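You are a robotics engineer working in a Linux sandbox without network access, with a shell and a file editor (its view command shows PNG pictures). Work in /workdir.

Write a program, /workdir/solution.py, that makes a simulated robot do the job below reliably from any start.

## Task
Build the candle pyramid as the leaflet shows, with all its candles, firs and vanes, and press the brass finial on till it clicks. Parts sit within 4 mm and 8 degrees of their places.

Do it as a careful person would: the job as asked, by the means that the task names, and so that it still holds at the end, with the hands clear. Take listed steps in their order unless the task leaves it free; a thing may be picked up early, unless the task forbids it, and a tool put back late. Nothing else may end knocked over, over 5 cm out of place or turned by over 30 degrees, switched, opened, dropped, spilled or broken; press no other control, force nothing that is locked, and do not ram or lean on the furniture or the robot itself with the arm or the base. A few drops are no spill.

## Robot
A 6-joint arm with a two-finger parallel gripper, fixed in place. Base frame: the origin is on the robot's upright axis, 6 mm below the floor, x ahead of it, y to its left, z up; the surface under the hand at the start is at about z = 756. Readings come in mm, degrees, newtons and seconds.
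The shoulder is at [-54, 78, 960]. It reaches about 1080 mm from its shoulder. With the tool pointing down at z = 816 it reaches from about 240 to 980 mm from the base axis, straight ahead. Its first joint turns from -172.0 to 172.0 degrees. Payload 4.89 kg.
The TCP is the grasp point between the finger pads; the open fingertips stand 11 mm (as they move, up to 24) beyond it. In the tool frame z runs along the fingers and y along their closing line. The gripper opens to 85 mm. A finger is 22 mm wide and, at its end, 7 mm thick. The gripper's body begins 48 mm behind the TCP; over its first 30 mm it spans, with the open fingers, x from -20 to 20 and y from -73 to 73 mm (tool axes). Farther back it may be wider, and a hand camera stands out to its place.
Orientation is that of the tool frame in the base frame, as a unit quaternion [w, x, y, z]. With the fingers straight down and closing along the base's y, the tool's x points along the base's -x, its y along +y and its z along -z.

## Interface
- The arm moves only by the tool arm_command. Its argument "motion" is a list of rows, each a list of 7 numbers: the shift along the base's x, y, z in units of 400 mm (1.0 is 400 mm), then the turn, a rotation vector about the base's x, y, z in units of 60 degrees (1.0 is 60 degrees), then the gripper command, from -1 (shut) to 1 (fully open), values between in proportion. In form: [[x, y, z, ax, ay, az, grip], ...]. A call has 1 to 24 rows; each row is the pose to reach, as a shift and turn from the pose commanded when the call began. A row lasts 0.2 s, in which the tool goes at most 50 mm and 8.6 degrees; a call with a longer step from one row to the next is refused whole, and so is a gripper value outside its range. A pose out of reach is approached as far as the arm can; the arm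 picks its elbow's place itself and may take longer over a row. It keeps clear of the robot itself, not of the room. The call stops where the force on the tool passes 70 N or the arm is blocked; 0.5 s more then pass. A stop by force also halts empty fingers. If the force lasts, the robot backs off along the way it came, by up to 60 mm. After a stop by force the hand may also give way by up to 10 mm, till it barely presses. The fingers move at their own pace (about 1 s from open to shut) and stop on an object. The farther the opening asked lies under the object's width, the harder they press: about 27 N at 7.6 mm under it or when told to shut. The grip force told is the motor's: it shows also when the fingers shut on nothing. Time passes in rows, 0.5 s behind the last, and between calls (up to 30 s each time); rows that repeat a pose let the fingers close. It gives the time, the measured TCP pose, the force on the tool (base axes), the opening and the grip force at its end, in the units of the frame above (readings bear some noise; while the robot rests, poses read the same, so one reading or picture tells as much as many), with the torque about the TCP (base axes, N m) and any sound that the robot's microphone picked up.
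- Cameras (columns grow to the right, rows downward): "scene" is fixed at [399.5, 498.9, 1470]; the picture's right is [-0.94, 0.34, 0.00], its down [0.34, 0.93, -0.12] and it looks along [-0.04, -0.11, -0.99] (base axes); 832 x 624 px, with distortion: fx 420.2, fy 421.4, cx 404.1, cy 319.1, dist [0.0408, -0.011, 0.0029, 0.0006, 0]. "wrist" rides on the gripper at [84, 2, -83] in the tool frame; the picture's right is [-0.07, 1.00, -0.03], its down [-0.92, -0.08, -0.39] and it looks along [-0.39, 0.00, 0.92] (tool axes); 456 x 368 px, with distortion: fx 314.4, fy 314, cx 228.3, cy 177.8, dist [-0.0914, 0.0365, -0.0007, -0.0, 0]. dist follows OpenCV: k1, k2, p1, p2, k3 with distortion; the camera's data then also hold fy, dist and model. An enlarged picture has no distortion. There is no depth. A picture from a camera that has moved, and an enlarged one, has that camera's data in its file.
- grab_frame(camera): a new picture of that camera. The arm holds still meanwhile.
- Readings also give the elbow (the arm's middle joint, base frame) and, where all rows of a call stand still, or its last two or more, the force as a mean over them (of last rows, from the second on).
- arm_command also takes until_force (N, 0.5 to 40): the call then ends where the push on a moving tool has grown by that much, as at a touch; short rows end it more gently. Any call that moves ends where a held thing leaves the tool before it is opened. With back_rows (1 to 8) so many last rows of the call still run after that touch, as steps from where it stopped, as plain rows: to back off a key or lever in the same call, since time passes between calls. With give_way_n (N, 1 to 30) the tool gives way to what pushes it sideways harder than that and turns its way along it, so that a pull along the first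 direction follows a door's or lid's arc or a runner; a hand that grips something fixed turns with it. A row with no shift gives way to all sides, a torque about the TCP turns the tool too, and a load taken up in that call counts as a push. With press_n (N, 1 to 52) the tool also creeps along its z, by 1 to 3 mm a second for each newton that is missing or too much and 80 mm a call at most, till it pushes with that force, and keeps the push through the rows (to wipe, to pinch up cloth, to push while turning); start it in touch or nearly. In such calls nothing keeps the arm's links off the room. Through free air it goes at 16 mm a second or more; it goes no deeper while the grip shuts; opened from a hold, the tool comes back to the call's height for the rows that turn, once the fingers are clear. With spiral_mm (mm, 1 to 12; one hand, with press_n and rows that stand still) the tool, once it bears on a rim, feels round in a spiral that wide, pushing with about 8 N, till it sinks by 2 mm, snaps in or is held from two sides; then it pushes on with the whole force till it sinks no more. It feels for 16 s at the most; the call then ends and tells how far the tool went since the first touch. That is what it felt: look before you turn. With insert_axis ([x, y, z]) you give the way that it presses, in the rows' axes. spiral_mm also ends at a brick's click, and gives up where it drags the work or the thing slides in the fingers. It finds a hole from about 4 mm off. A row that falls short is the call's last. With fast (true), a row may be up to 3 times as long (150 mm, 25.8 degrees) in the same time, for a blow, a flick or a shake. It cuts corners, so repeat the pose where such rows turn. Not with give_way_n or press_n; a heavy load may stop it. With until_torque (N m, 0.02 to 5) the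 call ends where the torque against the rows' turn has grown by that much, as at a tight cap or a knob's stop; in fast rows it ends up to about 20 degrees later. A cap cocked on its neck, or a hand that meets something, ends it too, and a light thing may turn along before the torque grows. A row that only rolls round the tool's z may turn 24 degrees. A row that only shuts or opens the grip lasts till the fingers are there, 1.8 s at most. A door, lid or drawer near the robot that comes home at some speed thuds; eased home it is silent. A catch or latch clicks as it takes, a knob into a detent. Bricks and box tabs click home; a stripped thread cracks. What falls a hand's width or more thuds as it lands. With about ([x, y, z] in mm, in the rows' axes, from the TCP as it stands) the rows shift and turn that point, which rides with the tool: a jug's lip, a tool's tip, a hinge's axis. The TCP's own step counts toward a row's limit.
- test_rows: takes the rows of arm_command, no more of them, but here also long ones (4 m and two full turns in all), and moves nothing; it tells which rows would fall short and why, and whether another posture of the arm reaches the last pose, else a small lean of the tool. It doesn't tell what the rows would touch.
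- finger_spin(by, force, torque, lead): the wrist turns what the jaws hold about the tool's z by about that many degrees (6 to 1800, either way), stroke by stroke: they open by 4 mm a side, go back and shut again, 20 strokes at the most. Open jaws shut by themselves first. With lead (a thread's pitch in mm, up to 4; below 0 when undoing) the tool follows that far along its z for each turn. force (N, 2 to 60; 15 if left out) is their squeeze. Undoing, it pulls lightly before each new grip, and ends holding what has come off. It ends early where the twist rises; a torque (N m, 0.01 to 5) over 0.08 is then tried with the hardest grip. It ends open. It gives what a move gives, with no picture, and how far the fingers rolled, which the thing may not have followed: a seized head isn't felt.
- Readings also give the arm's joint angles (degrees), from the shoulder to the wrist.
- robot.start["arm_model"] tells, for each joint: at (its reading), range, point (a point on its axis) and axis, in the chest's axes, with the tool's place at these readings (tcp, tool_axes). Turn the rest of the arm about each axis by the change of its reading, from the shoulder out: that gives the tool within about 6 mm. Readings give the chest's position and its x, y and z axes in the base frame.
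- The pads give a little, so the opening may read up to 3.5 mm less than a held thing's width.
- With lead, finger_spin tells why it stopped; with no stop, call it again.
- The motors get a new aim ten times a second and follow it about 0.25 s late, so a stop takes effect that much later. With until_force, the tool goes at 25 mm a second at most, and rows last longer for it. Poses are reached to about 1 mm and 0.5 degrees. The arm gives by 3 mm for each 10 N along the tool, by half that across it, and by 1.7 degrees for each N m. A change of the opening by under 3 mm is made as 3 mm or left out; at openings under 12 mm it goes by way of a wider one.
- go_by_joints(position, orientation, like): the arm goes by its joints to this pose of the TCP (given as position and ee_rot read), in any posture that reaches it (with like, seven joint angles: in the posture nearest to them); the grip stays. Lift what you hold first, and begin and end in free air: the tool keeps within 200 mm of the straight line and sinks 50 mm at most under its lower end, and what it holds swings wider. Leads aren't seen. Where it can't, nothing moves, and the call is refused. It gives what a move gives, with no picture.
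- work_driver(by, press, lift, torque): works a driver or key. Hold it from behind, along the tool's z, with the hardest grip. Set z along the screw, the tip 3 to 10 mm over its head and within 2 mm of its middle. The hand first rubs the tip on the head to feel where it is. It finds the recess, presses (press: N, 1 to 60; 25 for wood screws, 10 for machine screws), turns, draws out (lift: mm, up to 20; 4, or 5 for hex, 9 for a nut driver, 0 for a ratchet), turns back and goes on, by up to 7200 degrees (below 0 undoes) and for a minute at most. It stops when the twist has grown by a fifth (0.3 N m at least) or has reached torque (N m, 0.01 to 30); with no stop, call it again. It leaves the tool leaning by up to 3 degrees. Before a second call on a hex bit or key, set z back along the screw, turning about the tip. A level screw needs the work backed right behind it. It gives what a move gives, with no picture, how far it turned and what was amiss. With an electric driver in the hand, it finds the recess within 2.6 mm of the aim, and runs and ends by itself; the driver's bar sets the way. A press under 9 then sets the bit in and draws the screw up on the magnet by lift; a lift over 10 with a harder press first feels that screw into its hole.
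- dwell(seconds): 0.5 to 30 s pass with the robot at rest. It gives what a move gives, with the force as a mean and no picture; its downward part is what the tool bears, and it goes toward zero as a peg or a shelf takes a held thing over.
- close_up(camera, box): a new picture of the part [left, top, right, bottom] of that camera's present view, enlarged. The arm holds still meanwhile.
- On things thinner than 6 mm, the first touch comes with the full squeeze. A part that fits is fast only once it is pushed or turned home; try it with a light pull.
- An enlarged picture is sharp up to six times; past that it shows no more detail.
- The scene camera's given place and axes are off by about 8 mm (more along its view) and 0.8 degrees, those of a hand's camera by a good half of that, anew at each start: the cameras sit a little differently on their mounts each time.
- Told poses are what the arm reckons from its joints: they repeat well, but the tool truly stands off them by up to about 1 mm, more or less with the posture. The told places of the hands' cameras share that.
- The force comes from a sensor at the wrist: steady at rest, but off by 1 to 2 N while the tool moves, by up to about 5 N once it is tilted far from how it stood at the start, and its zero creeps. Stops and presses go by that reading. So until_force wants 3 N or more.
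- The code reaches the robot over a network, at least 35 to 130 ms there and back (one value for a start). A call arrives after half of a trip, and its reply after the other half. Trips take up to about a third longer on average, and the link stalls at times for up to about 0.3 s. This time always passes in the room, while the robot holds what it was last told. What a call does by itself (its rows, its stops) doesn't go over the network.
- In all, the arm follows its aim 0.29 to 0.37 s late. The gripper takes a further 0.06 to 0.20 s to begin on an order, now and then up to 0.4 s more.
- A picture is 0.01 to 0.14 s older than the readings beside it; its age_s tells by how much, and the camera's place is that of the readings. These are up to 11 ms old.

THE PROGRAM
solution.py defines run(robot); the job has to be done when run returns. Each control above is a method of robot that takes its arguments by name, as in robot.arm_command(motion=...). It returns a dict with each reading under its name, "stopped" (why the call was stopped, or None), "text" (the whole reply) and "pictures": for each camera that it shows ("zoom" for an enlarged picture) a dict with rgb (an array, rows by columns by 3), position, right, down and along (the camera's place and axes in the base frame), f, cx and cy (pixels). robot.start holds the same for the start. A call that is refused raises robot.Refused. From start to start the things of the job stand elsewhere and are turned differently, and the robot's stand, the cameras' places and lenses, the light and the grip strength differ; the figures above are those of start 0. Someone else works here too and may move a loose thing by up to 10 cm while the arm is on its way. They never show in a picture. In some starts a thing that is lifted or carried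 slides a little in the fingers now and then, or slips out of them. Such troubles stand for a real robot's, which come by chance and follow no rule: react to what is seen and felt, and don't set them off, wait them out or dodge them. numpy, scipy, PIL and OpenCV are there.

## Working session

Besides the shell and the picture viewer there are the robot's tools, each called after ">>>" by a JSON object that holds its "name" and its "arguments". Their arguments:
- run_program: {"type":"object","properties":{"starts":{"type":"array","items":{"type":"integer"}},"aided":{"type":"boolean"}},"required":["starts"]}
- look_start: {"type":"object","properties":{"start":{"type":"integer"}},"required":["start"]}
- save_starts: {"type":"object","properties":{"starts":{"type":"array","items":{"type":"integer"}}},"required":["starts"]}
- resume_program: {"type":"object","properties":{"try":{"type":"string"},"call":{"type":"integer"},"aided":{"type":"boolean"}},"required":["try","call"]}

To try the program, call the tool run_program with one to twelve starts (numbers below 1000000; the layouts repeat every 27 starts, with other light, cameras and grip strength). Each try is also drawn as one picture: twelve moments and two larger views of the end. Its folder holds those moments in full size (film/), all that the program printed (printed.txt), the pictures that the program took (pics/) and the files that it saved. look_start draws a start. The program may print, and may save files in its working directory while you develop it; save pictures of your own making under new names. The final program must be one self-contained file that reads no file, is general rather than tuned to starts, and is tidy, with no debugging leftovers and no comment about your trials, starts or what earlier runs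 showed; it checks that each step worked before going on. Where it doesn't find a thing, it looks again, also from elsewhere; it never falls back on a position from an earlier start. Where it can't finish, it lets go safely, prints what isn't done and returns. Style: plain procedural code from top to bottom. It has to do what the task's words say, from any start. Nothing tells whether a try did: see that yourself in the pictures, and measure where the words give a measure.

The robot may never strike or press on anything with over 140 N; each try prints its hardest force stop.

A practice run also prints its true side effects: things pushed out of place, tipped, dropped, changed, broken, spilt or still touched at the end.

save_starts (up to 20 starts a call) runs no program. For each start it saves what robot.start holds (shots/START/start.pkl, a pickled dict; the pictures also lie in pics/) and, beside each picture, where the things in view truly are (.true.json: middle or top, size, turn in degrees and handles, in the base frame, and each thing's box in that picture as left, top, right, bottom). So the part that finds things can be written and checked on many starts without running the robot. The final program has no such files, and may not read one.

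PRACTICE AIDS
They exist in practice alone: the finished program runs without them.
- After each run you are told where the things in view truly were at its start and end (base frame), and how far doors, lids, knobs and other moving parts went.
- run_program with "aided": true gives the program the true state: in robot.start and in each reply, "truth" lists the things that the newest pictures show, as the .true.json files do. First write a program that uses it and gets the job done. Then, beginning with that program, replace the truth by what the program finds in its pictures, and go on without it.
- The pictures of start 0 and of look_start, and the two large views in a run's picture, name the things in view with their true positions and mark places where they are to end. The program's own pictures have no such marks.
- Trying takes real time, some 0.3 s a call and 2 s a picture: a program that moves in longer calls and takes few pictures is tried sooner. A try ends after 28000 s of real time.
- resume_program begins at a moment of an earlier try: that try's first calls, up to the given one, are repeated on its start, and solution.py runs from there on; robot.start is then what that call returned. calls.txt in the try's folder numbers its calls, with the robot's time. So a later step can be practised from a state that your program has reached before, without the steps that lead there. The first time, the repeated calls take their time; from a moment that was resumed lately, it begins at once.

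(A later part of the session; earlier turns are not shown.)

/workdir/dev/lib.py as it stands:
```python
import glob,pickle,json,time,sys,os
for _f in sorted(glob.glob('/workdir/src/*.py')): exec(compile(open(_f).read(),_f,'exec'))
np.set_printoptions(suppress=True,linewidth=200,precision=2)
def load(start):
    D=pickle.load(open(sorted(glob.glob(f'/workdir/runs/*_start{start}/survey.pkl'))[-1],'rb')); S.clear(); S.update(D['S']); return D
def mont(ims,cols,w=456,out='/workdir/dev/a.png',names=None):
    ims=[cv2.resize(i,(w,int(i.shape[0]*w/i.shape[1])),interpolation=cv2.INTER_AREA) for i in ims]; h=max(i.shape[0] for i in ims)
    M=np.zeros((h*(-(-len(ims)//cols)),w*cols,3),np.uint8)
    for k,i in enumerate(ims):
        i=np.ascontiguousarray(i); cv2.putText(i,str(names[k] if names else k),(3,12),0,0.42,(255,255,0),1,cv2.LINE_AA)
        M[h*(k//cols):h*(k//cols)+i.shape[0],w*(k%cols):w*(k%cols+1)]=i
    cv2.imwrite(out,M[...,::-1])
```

>>> {"name": "run_program", "arguments": {"starts": [123,124,125,126,127,128,129,130,131,132,133,134], "aided": true}}

```text
start 123: the program ran to its end; ended at 67 s after 52 calls; force stops 0; side effects: none; picture: runs/011_start123/film.png
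truly, at the start (base frame, mm): red pyramid candle middle [725.0, 417.0, 790.0], turned 25.0 degrees; red pyramid candle middle [727.0, 491.0, 790.0], turned -40.0 degrees; red pyramid candle middle [751.0, 522.0, 790.0], turned -13.0 degrees; red pyramid candle middle [736.0, 581.0, 790.0], turned -107.0 degrees; white turntable middle [386.0, 483.0, 771.0], turned -166.0 degrees; green peg fir middle [343.0, 576.0, 781.0], turned 60.0 degrees; green peg fir middle [355.0, 412.0, 773.0], turned 94.0 degrees; green peg fir middle [881.0, 494.0, 773.0], turned 77.0 degrees; pyramid shaft middle [816.0, 427.0, 823.0], turned -148.0 degrees; turned pillar middle [800.0, 497.0, 816.0], turned 155.0 degrees; turned pillar middle [806.0, 554.0, 816.0], turned -6.0 degrees; pyramid crossbar middle [817.0, 683.0, 760.0], turned 81.0 degrees; vane hub middle [578.0, 403.0, 760.0], turned 165.0 degrees; pyramid vane middle [261.0, 487.0, 768.0], turned 174.0 degrees; pyramid vane middle [265.0, 534.0, 768.0], turned 174.0 degrees; pyramid vane middle [270.0, 582.0, 768.0], turned 174.0 degrees
truly, at the end (base frame, mm): red pyramid candle middle [725.0, 417.0, 790.0], turned 25.0 degrees; red pyramid candle middle [727.0, 491.0, 790.0], turned -40.0 degrees; red pyramid candle middle [751.0, 522.0, 790.0], turned -13.0 degrees; red pyramid candle middle [736.0, 581.0, 790.0], turned -107.0 degrees; white turntable middle [386.0, 483.0, 771.0], turned -166.0 degrees; green peg fir middle [343.0, 576.0, 781.0], turned 60.0 degrees; green peg fir middle [355.0, 412.0, 773.0], turned 94.0 degrees; green peg fir middle [881.0, 494.0, 773.0], turned 77.0 degrees; pyramid shaft middle [816.0, 427.0, 823.0], turned -148.0 degrees; turned pillar middle [800.0, 497.0, 816.0],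 turned 155.0 degrees; turned pillar middle [806.0, 554.0, 816.0], turned -6.0 degrees; pyramid crossbar middle [817.0, 683.0, 760.0], turned 81.0 degrees; vane hub middle [578.0, 403.0, 760.0], turned 165.0 degrees; pyramid vane middle [261.0, 487.0, 768.0], turned 174.0 degrees; pyramid vane middle [265.0, 534.0, 768.0], turned 174.0 degrees; pyramid vane middle [270.0, 582.0, 768.0], turned 174.0 degrees
15 6 73

start 124: the program ran to its end; ended at 70 s after 52 calls; force stops 0; side effects: none; picture: runs/011_start124/film.png
truly, at the start (base frame, mm): red pyramid candle middle [799.0, 283.0, 790.0], turned 123.0 degrees; red pyramid candle middle [810.0, 329.0, 790.0], turned -14.0 degrees; red pyramid candle middle [821.0, 374.0, 790.0], turned 4.0 degrees; red pyramid candle middle [833.0, 419.0, 790.0], turned -14.0 degrees; white turntable middle [474.0, 358.0, 770.0], turned -145.0 degrees; green peg fir middle [948.0, 253.0, 772.0], turned 78.0 degrees; green peg fir middle [887.0, 194.0, 772.0], turned 107.0 degrees; pyramid shaft middle [853.0, 250.0, 824.0], turned -33.0 degrees; turned pillar middle [885.0, 323.0, 817.0], turned -14.0 degrees; turned pillar middle [900.0, 381.0, 817.0], turned -14.0 degrees; pyramid crossbar middle [932.0, 490.0, 759.0], turned 69.0 degrees; vane hub middle [615.0, 344.0, 761.0], turned -95.0 degrees; pyramid vane middle [286.0, 369.0, 755.0], turned 18.0 degrees; pyramid vane middle [344.0, 444.0, 767.0], turned 166.0 degrees; pyramid vane middle [356.0, 492.0, 767.0], turned 166.0 degrees; pyramid vane middle [368.0, 540.0, 767.0], turned 166.0 degrees
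truly, at the end (base frame, mm): red pyramid candle middle [799.0, 283.0, 790.0], turned 123.0 degrees; red pyramid candle middle [810.0, 329.0, 790.0], turned -14.0 degrees; red pyramid candle middle [821.0, 374.0, 790.0], turned 4.0 degrees; red pyramid candle middle [833.0, 419.0, 790.0], turned -14.0 degrees; white turntable middle [474.0, 358.0, 770.0], turned -145.0 degrees; green peg fir middle [948.0, 253.0, 772.0], turned 78.0 degrees; green peg fir middle [887.0, 194.0, 772.0], turned 107.0 degrees; green peg fir middle [934.0, 301.0, 780.0], turned 41.0 degrees; pyramid shaft middle [853.0, 250.0, 824.0], turned -33.0 degrees; turned pillar middle [885.0, 323.0, 817.0], turned -14.0 degrees; turned pillar middle [900.0, 381.0, 817.0], turned -14.0 degrees; pyramid crossbar middle [932.0, 490.0, 759.0], turned 69.0 degrees; vane hub middle [615.0, 344.0, 761.0], turned -95.0 degrees; pyramid vane middle [286.0, 369.0, 755.0], turned 18.0 degrees; pyramid vane middle [344.0, 444.0, 767.0], turned 166.0 degrees; pyramid vane middle [356.0, 492.0, 767.0], turned 166.0 degrees
15 6 69

start 125: the program ran to its end; ended at 65 s after 52 calls; force stops 0; side effects: none; picture: runs/011_start125/film.png
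truly, at the start (base frame, mm): red pyramid candle middle [553.0, 526.0, 784.0], turned -41.0 degrees; red pyramid candle middle [539.0, 592.0, 784.0], turned -168.0 degrees; red pyramid candle middle [509.0, 643.0, 784.0], turned -6.0 degrees; red pyramid candle middle [549.0, 674.0, 784.0], turned -2.0 degrees; white turntable middle [213.0, 486.0, 765.0], turned -38.0 degrees; green peg fir middle [458.0, 641.0, 783.0], turned -148.0 degrees; green peg fir middle [676.0, 503.0, 767.0], turned -20.0 degrees; green peg fir middle [675.0, 650.0, 767.0], turned -40.0 degrees; pyramid shaft middle [588.0, 558.0, 817.0], turned 73.0 degrees; turned pillar middle [609.0, 615.0, 811.0], turned 114.0 degrees; turned pillar middle [600.0, 673.0, 811.0], turned 59.0 degrees; pyramid crossbar middle [559.0, 779.0, 754.0], turned -179.0 degrees; vane hub middle [311.0, 537.0, 756.0], turned 74.0 degrees; pyramid vane middle [32.0, 402.0, 746.0], turned 177.0 degrees; pyramid vane middle [76.0, 521.0, 762.0], turned -171.0 degrees; pyramid vane middle [69.0, 569.0, 762.0], turned -171.0 degrees
truly, at the end (base frame, mm): red pyramid candle middle [553.0, 526.0, 784.0], turned -41.0 degrees; red pyramid candle middle [539.0, 592.0, 784.0], turned -168.0 degrees; red pyramid candle middle [509.0, 643.0, 784.0], turned -6.0 degrees; red pyramid candle middle [549.0, 674.0, 784.0], turned -2.0 degrees; white turntable middle [213.0, 486.0, 765.0], turned -38.0 degrees; green peg fir middle [458.0, 641.0, 783.0], turned -148.0 degrees; green peg fir middle [676.0, 503.0, 767.0], turned -20.0 degrees; green peg fir middle [675.0, 650.0, 767.0], turned -40.0 degrees; pyramid shaft middle [588.0, 558.0, 817.0], turned 73.0 degrees; turned pillar middle [609.0, 615.0, 811.0],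 turned 114.0 degrees; turned pillar middle [600.0, 673.0, 811.0], turned 59.0 degrees; pyramid crossbar middle [559.0, 779.0, 754.0], turned -179.0 degrees; vane hub middle [311.0, 537.0, 756.0], turned 74.0 degrees; pyramid vane middle [32.0, 402.0, 746.0], turned 177.0 degrees; pyramid vane middle [76.0, 521.0, 762.0], turned -171.0 degrees; pyramid vane middle [69.0, 569.0, 762.0], turned -171.0 degrees
15 6 70

start 126: the program ran to its end; ended at 69 s after 52 calls; force stops 0; side effects: none; picture: runs/011_start126/film.png
truly, at the start (base frame, mm): red pyramid candle middle [800.0, 217.0, 787.0], turned 4.0 degrees; red pyramid candle middle [833.0, 278.0, 787.0], turned -178.0 degrees; red pyramid candle middle [845.0, 324.0, 787.0], turned 74.0 degrees; red pyramid candle middle [838.0, 386.0, 787.0], turned 180.0 degrees; white turntable middle [489.0, 322.0, 767.0], turned 61.0 degrees; green peg fir middle [681.0, 203.0, 769.0], turned -68.0 degrees; green peg fir middle [643.0, 324.0, 777.0], turned -44.0 degrees; green peg fir middle [690.0, 275.0, 777.0], turned 130.0 degrees; pyramid shaft middle [932.0, 351.0, 821.0], turned 25.0 degrees; turned pillar middle [908.0, 272.0, 815.0], turned -15.0 degrees; turned pillar middle [893.0, 214.0, 815.0], turned -100.0 degrees; pyramid crossbar middle [971.0, 443.0, 756.0], turned 100.0 degrees; vane hub middle [607.0, 272.0, 758.0], turned 160.0 degrees; pyramid vane middle [352.0, 349.0, 764.0], turned 166.0 degrees; pyramid vane middle [365.0, 398.0, 764.0], turned 165.0 degrees; pyramid vane middle [377.0, 446.0, 764.0], turned 165.0 degrees
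truly, at the end (base frame, mm): red pyramid candle middle [800.0, 217.0, 787.0], turned 4.0 degrees; red pyramid candle middle [833.0, 278.0, 787.0], turned -178.0 degrees; red pyramid candle middle [845.0, 324.0, 787.0], turned 74.0 degrees; red pyramid candle middle [838.0, 386.0, 787.0], turned 180.0 degrees; white turntable middle [489.0, 322.0, 767.0], turned 61.0 degrees; green peg fir middle [681.0, 203.0, 769.0], turned -68.0 degrees; green peg fir middle [643.0, 324.0, 777.0], turned -44.0 degrees; green peg fir middle [690.0, 275.0, 777.0], turned 130.0 degrees; pyramid shaft middle [932.0, 351.0, 821.0], turned 25.0 degrees; turned pillar middle [908.0, 272.0, 815.0], turned -15.0 degrees; turned pillar middle [893.0, 214.0, 815.0], turned -100.0 degrees; pyramid crossbar middle [971.0, 443.0, 756.0], turned 100.0 degrees; vane hub middle [607.0, 272.0, 758.0], turned 160.0 degrees; pyramid vane middle [352.0, 349.0, 764.0], turned 166.0 degrees; pyramid vane middle [365.0, 398.0, 764.0], turned 165.0 degrees; pyramid vane middle [377.0, 446.0, 764.0], turned 165.0 degrees
15 6 67

start 127: the program ran to its end; ended at 66 s after 52 calls; force stops 0; side effects: none; picture: runs/011_start127/film.png
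truly, at the start (base frame, mm): red pyramid candle middle [480.0, 607.0, 801.0], turned 162.0 degrees; red pyramid candle middle [446.0, 641.0, 801.0], turned -32.0 degrees; red pyramid candle middle [462.0, 693.0, 801.0], turned -70.0 degrees; red pyramid candle middle [453.0, 736.0, 801.0], turned 25.0 degrees; white turntable middle [169.0, 538.0, 782.0], turned -142.0 degrees; green peg fir middle [560.0, 550.0, 784.0], turned 35.0 degrees; green peg fir middle [224.0, 481.0, 784.0], turned -70.0 degrees; green peg fir middle [408.0, 534.0, 784.0], turned 109.0 degrees; pyramid shaft middle [546.0, 601.0, 833.0], turned 133.0 degrees; turned pillar middle [517.0, 664.0, 827.0], turned 176.0 degrees; turned pillar middle [525.0, 732.0, 827.0], turned 12.0 degrees; pyramid crossbar middle [568.0, 824.0, 771.0], turned 154.0 degrees; vane hub middle [310.0, 539.0, 774.0], turned 35.0 degrees; pyramid vane middle [37.0, 508.0, 779.0], turned -168.0 degrees; pyramid vane middle [27.0, 554.0, 780.0], turned -168.0 degrees; pyramid vane middle [17.0, 600.0, 780.0], turned -168.0 degrees
truly, at the end (base frame, mm): red pyramid candle middle [480.0, 607.0, 801.0], turned 162.0 degrees; red pyramid candle middle [446.0, 641.0, 801.0], turned -32.0 degrees; red pyramid candle middle [462.0, 693.0, 801.0], turned -70.0 degrees; red pyramid candle middle [453.0, 736.0, 801.0], turned 25.0 degrees; white turntable middle [169.0, 538.0, 782.0], turned -142.0 degrees; green peg fir middle [560.0, 550.0, 784.0], turned 35.0 degrees; green peg fir middle [224.0, 481.0, 784.0], turned -70.0 degrees; green peg fir middle [408.0, 534.0, 784.0], turned 109.0 degrees; pyramid shaft middle [546.0, 601.0, 833.0], turned 133.0 degrees; turned pillar middle [517.0, 664.0, 827.0],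 turned 176.0 degrees; turned pillar middle [525.0, 732.0, 827.0], turned 12.0 degrees; pyramid crossbar middle [568.0, 824.0, 771.0], turned 154.0 degrees; vane hub middle [310.0, 539.0, 774.0], turned 35.0 degrees; pyramid vane middle [37.0, 508.0, 779.0], turned -168.0 degrees; pyramid vane middle [27.0, 554.0, 780.0], turned -168.0 degrees; pyramid vane middle [17.0, 600.0, 780.0], turned -168.0 degrees
15 6 59

start 128: the program ran to its end; ended at 70 s after 52 calls; force stops 0; side effects: none; picture: runs/011_start128/film.png
truly, at the start (base frame, mm): red pyramid candle middle [687.0, 270.0, 793.0], turned 98.0 degrees; red pyramid candle middle [667.0, 312.0, 793.0], turned 1.0 degrees; red pyramid candle middle [704.0, 355.0, 793.0], turned 170.0 degrees; red pyramid candle middle [708.0, 420.0, 793.0], turned -150.0 degrees; white turntable middle [411.0, 333.0, 775.0], turned 37.0 degrees; green peg fir middle [763.0, 195.0, 777.0], turned -9.0 degrees; green peg fir middle [579.0, 234.0, 777.0], turned 32.0 degrees; green peg fir middle [557.0, 343.0, 785.0], turned -162.0 degrees; pyramid shaft middle [748.0, 311.0, 826.0], turned 125.0 degrees; turned pillar middle [731.0, 246.0, 819.0], turned 141.0 degrees; turned pillar middle [777.0, 365.0, 819.0], turned 1.0 degrees; pyramid crossbar middle [816.0, 502.0, 765.0], turned -153.0 degrees; vane hub middle [477.0, 258.0, 765.0], turned -44.0 degrees; pyramid vane middle [151.0, 330.0, 758.0], turned 120.0 degrees; pyramid vane middle [254.0, 398.0, 772.0], turned 169.0 degrees; pyramid vane middle [263.0, 444.0, 772.0], turned 169.0 degrees
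truly, at the end (base frame, mm): red pyramid candle middle [687.0, 270.0, 793.0], turned 98.0 degrees; red pyramid candle middle [667.0, 312.0, 793.0], turned 1.0 degrees; red pyramid candle middle [704.0, 355.0, 793.0], turned 170.0 degrees; red pyramid candle middle [708.0, 420.0, 793.0], turned -150.0 degrees; white turntable middle [411.0, 333.0, 775.0], turned 37.0 degrees; green peg fir middle [763.0, 195.0, 777.0], turned -9.0 degrees; green peg fir middle [579.0, 234.0, 777.0], turned 32.0 degrees; green peg fir middle [557.0, 343.0, 785.0], turned -162.0 degrees; pyramid shaft middle [748.0, 311.0, 826.0], turned 125.0 degrees; turned pillar middle [731.0, 246.0, 819.0], turned 141.0 degrees; turned pillar middle [777.0, 365.0, 819.0], turned 1.0 degrees; pyramid crossbar middle [816.0, 502.0, 765.0], turned -153.0 degrees; vane hub middle [477.0, 258.0, 765.0], turned -44.0 degrees; pyramid vane middle [151.0, 330.0, 758.0], turned 120.0 degrees; pyramid vane middle [254.0, 398.0, 772.0], turned 169.0 degrees; pyramid vane middle [263.0, 444.0, 772.0], turned 169.0 degrees
15 6 62

start 129: the program ran to its end; ended at 70 s after 52 calls; force stops 0; side effects: none; picture: runs/011_start129/film.png
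truly, at the start (base frame, mm): red pyramid candle middle [552.0, 587.0, 797.0], turned 125.0 degrees; red pyramid candle middle [530.0, 652.0, 797.0], turned -141.0 degrees; red pyramid candle middle [505.0, 693.0, 797.0], turned -170.0 degrees; red pyramid candle middle [520.0, 740.0, 797.0], turned 112.0 degrees; white turntable middle [241.0, 575.0, 778.0], turned -142.0 degrees; green peg fir middle [365.0, 529.0, 780.0], turned 23.0 degrees; green peg fir middle [507.0, 544.0, 780.0], turned 6.0 degrees; green peg fir middle [579.0, 616.0, 788.0], turned 40.0 degrees; pyramid shaft middle [626.0, 616.0, 829.0], turned 65.0 degrees; turned pillar middle [599.0, 673.0, 823.0], turned -117.0 degrees; turned pillar middle [593.0, 729.0, 823.0], turned 7.0 degrees; pyramid crossbar middle [583.0, 903.0, 766.0], turned 104.0 degrees; vane hub middle [338.0, 607.0, 769.0], turned 125.0 degrees; pyramid vane middle [81.0, 549.0, 775.0], turned -173.0 degrees; pyramid vane middle [76.0, 596.0, 775.0], turned -173.0 degrees; pyramid vane middle [70.0, 643.0, 775.0], turned -173.0 degrees
truly, at the end (base frame, mm): red pyramid candle middle [552.0, 587.0, 797.0], turned 125.0 degrees; red pyramid candle middle [530.0, 652.0, 797.0], turned -141.0 degrees; red pyramid candle middle [505.0, 693.0, 797.0], turned -170.0 degrees; red pyramid candle middle [520.0, 740.0, 797.0], turned 112.0 degrees; white turntable middle [241.0, 575.0, 778.0], turned -142.0 degrees; green peg fir middle [365.0, 529.0, 780.0], turned 23.0 degrees; green peg fir middle [507.0, 544.0, 780.0], turned 6.0 degrees; green peg fir middle [579.0, 616.0, 788.0], turned 40.0 degrees; pyramid shaft middle [626.0, 616.0, 829.0], turned 65.0 degrees; turned pillar middle [599.0, 673.0, 823.0],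 turned -117.0 degrees; turned pillar middle [593.0, 729.0, 823.0], turned 7.0 degrees; pyramid crossbar middle [583.0, 903.0, 766.0], turned 104.0 degrees; vane hub middle [338.0, 607.0, 769.0], turned 125.0 degrees; pyramid vane middle [81.0, 549.0, 775.0], turned -173.0 degrees; pyramid vane middle [76.0, 596.0, 775.0], turned -173.0 degrees; pyramid vane middle [70.0, 643.0, 775.0], turned -173.0 degrees
15 6 67

start 130: the program ran to its end; ended at 67 s after 52 calls; force stops 0; side effects: none; picture: runs/011_start130/film.png
truly, at the start (base frame, mm): red pyramid candle middle [582.0, 507.0, 785.0], turned -173.0 degrees; red pyramid candle middle [563.0, 598.0, 785.0], turned -37.0 degrees; red pyramid candle middle [552.0, 627.0, 785.0], turned 153.0 degrees; red pyramid candle middle [556.0, 691.0, 785.0], turned 29.0 degrees; white turntable middle [284.0, 482.0, 765.0], turned 100.0 degrees; green peg fir middle [457.0, 586.0, 776.0], turned 92.0 degrees; green peg fir middle [561.0, 473.0, 768.0], turned 19.0 degrees; green peg fir middle [741.0, 527.0, 768.0], turned 23.0 degrees; pyramid shaft middle [670.0, 518.0, 818.0], turned -129.0 degrees; turned pillar middle [658.0, 602.0, 812.0], turned 8.0 degrees; turned pillar middle [649.0, 660.0, 812.0], turned 8.0 degrees; pyramid crossbar middle [659.0, 798.0, 755.0], turned 39.0 degrees; vane hub middle [464.0, 472.0, 757.0], turned -62.0 degrees; pyramid vane middle [108.0, 420.0, 750.0], turned 124.0 degrees; pyramid vane middle [120.0, 512.0, 763.0], turned -172.0 degrees; pyramid vane middle [113.0, 560.0, 763.0], turned -172.0 degrees
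truly, at the end (base frame, mm): red pyramid candle middle [582.0, 507.0, 785.0], turned -173.0 degrees; red pyramid candle middle [563.0, 598.0, 785.0], turned -37.0 degrees; red pyramid candle middle [552.0, 627.0, 785.0], turned 153.0 degrees; red pyramid candle middle [556.0, 691.0, 785.0], turned 29.0 degrees; white turntable middle [284.0, 482.0, 765.0], turned 100.0 degrees; green peg fir middle [457.0, 586.0, 776.0], turned 92.0 degrees; green peg fir middle [561.0, 473.0, 768.0], turned 19.0 degrees; green peg fir middle [741.0, 527.0, 768.0], turned 23.0 degrees; pyramid shaft middle [670.0, 518.0, 818.0], turned -129.0 degrees; turned pillar middle [658.0, 602.0, 812.0], turned 8.0 degrees; turned pillar middle [649.0, 660.0, 812.0], turned 8.0 degrees; pyramid crossbar middle [659.0, 798.0, 755.0], turned 39.0 degrees; vane hub middle [464.0, 472.0, 757.0], turned -62.0 degrees; pyramid vane middle [108.0, 420.0, 750.0], turned 124.0 degrees; pyramid vane middle [120.0, 512.0, 763.0], turned -172.0 degrees; pyramid vane middle [113.0, 560.0, 763.0], turned -172.0 degrees
15 6 72

start 131: the program ran to its end; ended at 67 s after 52 calls; force stops 0; side effects: none; picture: runs/011_start131/film.png
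truly, at the start (base frame, mm): red pyramid candle middle [568.0, 488.0, 790.0], turned 171.0 degrees; red pyramid candle middle [567.0, 532.0, 790.0], turned 126.0 degrees; red pyramid candle middle [565.0, 576.0, 790.0], turned 99.0 degrees; red pyramid candle middle [564.0, 620.0, 790.0], turned -11.0 degrees; white turntable middle [228.0, 452.0, 771.0], turned 168.0 degrees; green peg fir middle [589.0, 457.0, 781.0], turned 105.0 degrees; green peg fir middle [516.0, 414.0, 774.0], turned 3.0 degrees; green peg fir middle [436.0, 488.0, 781.0], turned 62.0 degrees; pyramid shaft middle [620.0, 481.0, 823.0], turned -94.0 degrees; turned pillar middle [637.0, 546.0, 816.0], turned 2.0 degrees; turned pillar middle [635.0, 603.0, 816.0], turned -65.0 degrees; pyramid crossbar middle [663.0, 747.0, 761.0], turned -77.0 degrees; vane hub middle [339.0, 440.0, 763.0], turned -163.0 degrees; pyramid vane middle [114.0, 467.0, 769.0], turned -178.0 degrees; pyramid vane middle [113.0, 514.0, 769.0], turned -178.0 degrees; pyramid vane middle [111.0, 561.0, 769.0], turned -178.0 degrees
truly, at the end (base frame, mm): red pyramid candle middle [568.0, 488.0, 790.0], turned 171.0 degrees; red pyramid candle middle [567.0, 532.0, 790.0], turned 126.0 degrees; red pyramid candle middle [565.0, 576.0, 790.0], turned 99.0 degrees; red pyramid candle middle [564.0, 620.0, 790.0], turned -11.0 degrees; white turntable middle [228.0, 452.0, 771.0], turned 168.0 degrees; green peg fir middle [589.0, 457.0, 781.0], turned 105.0 degrees; green peg fir middle [516.0, 414.0, 774.0], turned 3.0 degrees; green peg fir middle [436.0, 488.0, 781.0], turned 62.0 degrees; pyramid shaft middle [620.0, 481.0, 823.0], turned -94.0 degrees; turned pillar middle [637.0, 546.0, 816.0], turned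 2.0 degrees; turned pillar middle [635.0, 603.0, 816.0], turned -65.0 degrees; pyramid crossbar middle [663.0, 747.0, 761.0], turned -77.0 degrees; vane hub middle [339.0, 440.0, 763.0], turned -163.0 degrees; pyramid vane middle [114.0, 467.0, 769.0], turned -178.0 degrees; pyramid vane middle [113.0, 514.0, 769.0], turned -178.0 degrees; pyramid vane middle [111.0, 561.0, 769.0], turned -178.0 degrees
15 6 58

start 132: the program ran to its end; ended at 69 s after 52 calls; force stops 0; side effects: none; picture: runs/011_start132/film.png
truly, at the start (base frame, mm): red pyramid candle middle [818.0, 250.0, 801.0], turned 127.0 degrees; red pyramid candle middle [828.0, 295.0, 801.0], turned 62.0 degrees; red pyramid candle middle [839.0, 339.0, 801.0], turned 117.0 degrees; red pyramid candle middle [823.0, 378.0, 801.0], turned -130.0 degrees; white turntable middle [500.0, 311.0, 781.0], turned 5.0 degrees; green peg fir middle [873.0, 354.0, 792.0], turned 146.0 degrees; green peg fir middle [490.0, 439.0, 792.0], turned -70.0 degrees; green peg fir middle [710.0, 314.0, 792.0], turned 40.0 degrees; pyramid shaft middle [915.0, 348.0, 834.0], turned 163.0 degrees; turned pillar middle [902.0, 291.0, 828.0], turned -13.0 degrees; turned pillar middle [889.0, 209.0, 828.0], turned 119.0 degrees; pyramid crossbar middle [965.0, 443.0, 771.0], turned -36.0 degrees; vane hub middle [619.0, 299.0, 773.0], turned -179.0 degrees; pyramid vane middle [358.0, 350.0, 779.0], turned 167.0 degrees; pyramid vane middle [369.0, 397.0, 779.0], turned 167.0 degrees; pyramid vane middle [380.0, 444.0, 779.0], turned 167.0 degrees
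truly, at the end (base frame, mm): red pyramid candle middle [818.0, 250.0, 801.0], turned 127.0 degrees; red pyramid candle middle [828.0, 295.0, 801.0], turned 62.0 degrees; red pyramid candle middle [839.0, 339.0, 801.0], turned 117.0 degrees; red pyramid candle middle [823.0, 378.0, 801.0], turned -130.0 degrees; white turntable middle [500.0, 311.0, 781.0], turned 5.0 degrees; green peg fir middle [873.0, 354.0, 792.0], turned 146.0 degrees; green peg fir middle [490.0, 439.0, 792.0], turned -70.0 degrees; green peg fir middle [710.0, 314.0, 792.0], turned 40.0 degrees; pyramid shaft middle [915.0, 348.0, 834.0], turned 163.0 degrees; turned pillar middle [902.0, 291.0, 828.0], turned -13.0 degrees; turned pillar middle [889.0, 209.0, 828.0], turned 119.0 degrees; pyramid crossbar middle [965.0, 443.0, 771.0], turned -36.0 degrees; vane hub middle [619.0, 299.0, 773.0], turned -179.0 degrees; pyramid vane middle [358.0, 350.0, 779.0], turned 167.0 degrees; pyramid vane middle [369.0, 397.0, 779.0], turned 167.0 degrees; pyramid vane middle [380.0, 444.0, 779.0], turned 167.0 degrees
15 6 67

start 133: the program ran to its end; ended at 66 s after 52 calls; force stops 0; side effects: none; picture: runs/011_start133/film.png
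truly, at the start (base frame, mm): red pyramid candle middle [686.0, 518.0, 794.0], turned 123.0 degrees; red pyramid candle middle [687.0, 562.0, 794.0], turned -87.0 degrees; red pyramid candle middle [688.0, 607.0, 794.0], turned 144.0 degrees; red pyramid candle middle [690.0, 651.0, 794.0], turned 82.0 degrees; white turntable middle [344.0, 522.0, 775.0], turned -63.0 degrees; green peg fir middle [659.0, 589.0, 785.0], turned -149.0 degrees; green peg fir middle [616.0, 451.0, 778.0], turned 174.0 degrees; green peg fir middle [598.0, 572.0, 785.0], turned 17.0 degrees; pyramid shaft middle [780.0, 612.0, 827.0], turned -164.0 degrees; turned pillar middle [758.0, 573.0, 820.0], turned -129.0 degrees; turned pillar middle [757.0, 516.0, 820.0], turned -160.0 degrees; pyramid crossbar middle [768.0, 725.0, 765.0], turned -61.0 degrees; vane hub middle [533.0, 520.0, 767.0], turned -161.0 degrees; pyramid vane middle [227.0, 527.0, 773.0], turned 178.0 degrees; pyramid vane middle [229.0, 574.0, 773.0], turned 178.0 degrees; pyramid vane middle [230.0, 622.0, 773.0], turned 178.0 degrees
truly, at the end (base frame, mm): red pyramid candle middle [686.0, 518.0, 794.0], turned 123.0 degrees; red pyramid candle middle [687.0, 562.0, 794.0], turned -87.0 degrees; red pyramid candle middle [688.0, 607.0, 794.0], turned 144.0 degrees; red pyramid candle middle [690.0, 651.0, 794.0], turned 82.0 degrees; white turntable middle [344.0, 522.0, 775.0], turned -63.0 degrees; green peg fir middle [659.0, 589.0, 785.0], turned -149.0 degrees; green peg fir middle [616.0, 451.0, 778.0], turned 174.0 degrees; green peg fir middle [598.0, 572.0, 785.0], turned 17.0 degrees; pyramid shaft middle [780.0, 612.0, 827.0], turned -164.0 degrees; turned pillar middle [758.0, 573.0,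 820.0], turned -129.0 degrees; turned pillar middle [757.0, 516.0, 820.0], turned -160.0 degrees; pyramid crossbar middle [768.0, 725.0, 765.0], turned -61.0 degrees; vane hub middle [533.0, 520.0, 767.0], turned -161.0 degrees; pyramid vane middle [227.0, 527.0, 773.0], turned 178.0 degrees; pyramid vane middle [229.0, 574.0, 773.0], turned 178.0 degrees; pyramid vane middle [230.0, 622.0, 773.0], turned 178.0 degrees
15 6 60

start 134: the program ran to its end; ended at 66 s after 52 calls; force stops 0; side effects: none; picture: runs/011_start134/film.png
truly, at the start (base frame, mm): red pyramid candle middle [675.0, 336.0, 795.0], turned 12.0 degrees; red pyramid candle middle [687.0, 403.0, 795.0], turned -103.0 degrees; red pyramid candle middle [675.0, 458.0, 795.0], turned 24.0 degrees; red pyramid candle middle [705.0, 489.0, 795.0], turned 19.0 degrees; white turntable middle [358.0, 419.0, 776.0], turned -155.0 degrees; green peg fir middle [462.0, 436.0, 786.0], turned -157.0 degrees; green peg fir middle [721.0, 285.0, 778.0], turned 15.0 degrees; green peg fir middle [450.0, 376.0, 786.0], turned 175.0 degrees; pyramid shaft middle [766.0, 334.0, 827.0], turned 41.0 degrees; turned pillar middle [758.0, 400.0, 821.0], turned 92.0 degrees; turned pillar middle [770.0, 455.0, 821.0], turned -156.0 degrees; pyramid crossbar middle [858.0, 505.0, 758.0], turned 80.0 degrees; vane hub middle [514.0, 335.0, 765.0], turned 164.0 degrees; pyramid vane middle [232.0, 450.0, 773.0], turned 168.0 degrees; pyramid vane middle [242.0, 495.0, 773.0], turned 168.0 degrees; pyramid vane middle [252.0, 541.0, 773.0], turned 168.0 degrees
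truly, at the end (base frame, mm): red pyramid candle middle [675.0, 336.0, 795.0], turned 12.0 degrees; red pyramid candle middle [687.0, 403.0, 795.0], turned -103.0 degrees; red pyramid candle middle [675.0, 458.0, 795.0], turned 24.0 degrees; red pyramid candle middle [705.0, 489.0, 795.0], turned 19.0 degrees; white turntable middle [358.0, 419.0, 776.0], turned -155.0 degrees; green peg fir middle [462.0, 436.0, 786.0], turned -157.0 degrees; green peg fir middle [721.0, 285.0, 778.0], turned 15.0 degrees; green peg fir middle [450.0, 376.0, 786.0], turned 175.0 degrees; pyramid shaft middle [766.0, 334.0, 827.0], turned 41.0 degrees; turned pillar middle [758.0, 400.0, 821.0], turned 92.0 degrees; turned pillar middle [770.0, 455.0, 821.0], turned -156.0 degrees; pyramid crossbar middle [858.0, 505.0, 758.0], turned 80.0 degrees; vane hub middle [514.0, 335.0, 765.0], turned 164.0 degrees; pyramid vane middle [232.0, 450.0, 773.0], turned 168.0 degrees; pyramid vane middle [242.0, 495.0, 773.0], turned 168.0 degrees; pyramid vane middle [252.0, 541.0, 773.0], turned 168.0 degrees
15 6 71
```

```bash
cd /workdir
python3 - <<'EOF'
exec(open('dev/lib.py').read())
L=[load(s)['leaf'] for s in range(108,135)]
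mont([l['rgb'][::-1,::-1] for l in L],7,285)
mont([m['rgb'][::-1,::-1] for l in L[3:7] for m in l['more']],4,456,'dev/b.png')
EOF
```

```text
(no output)
```

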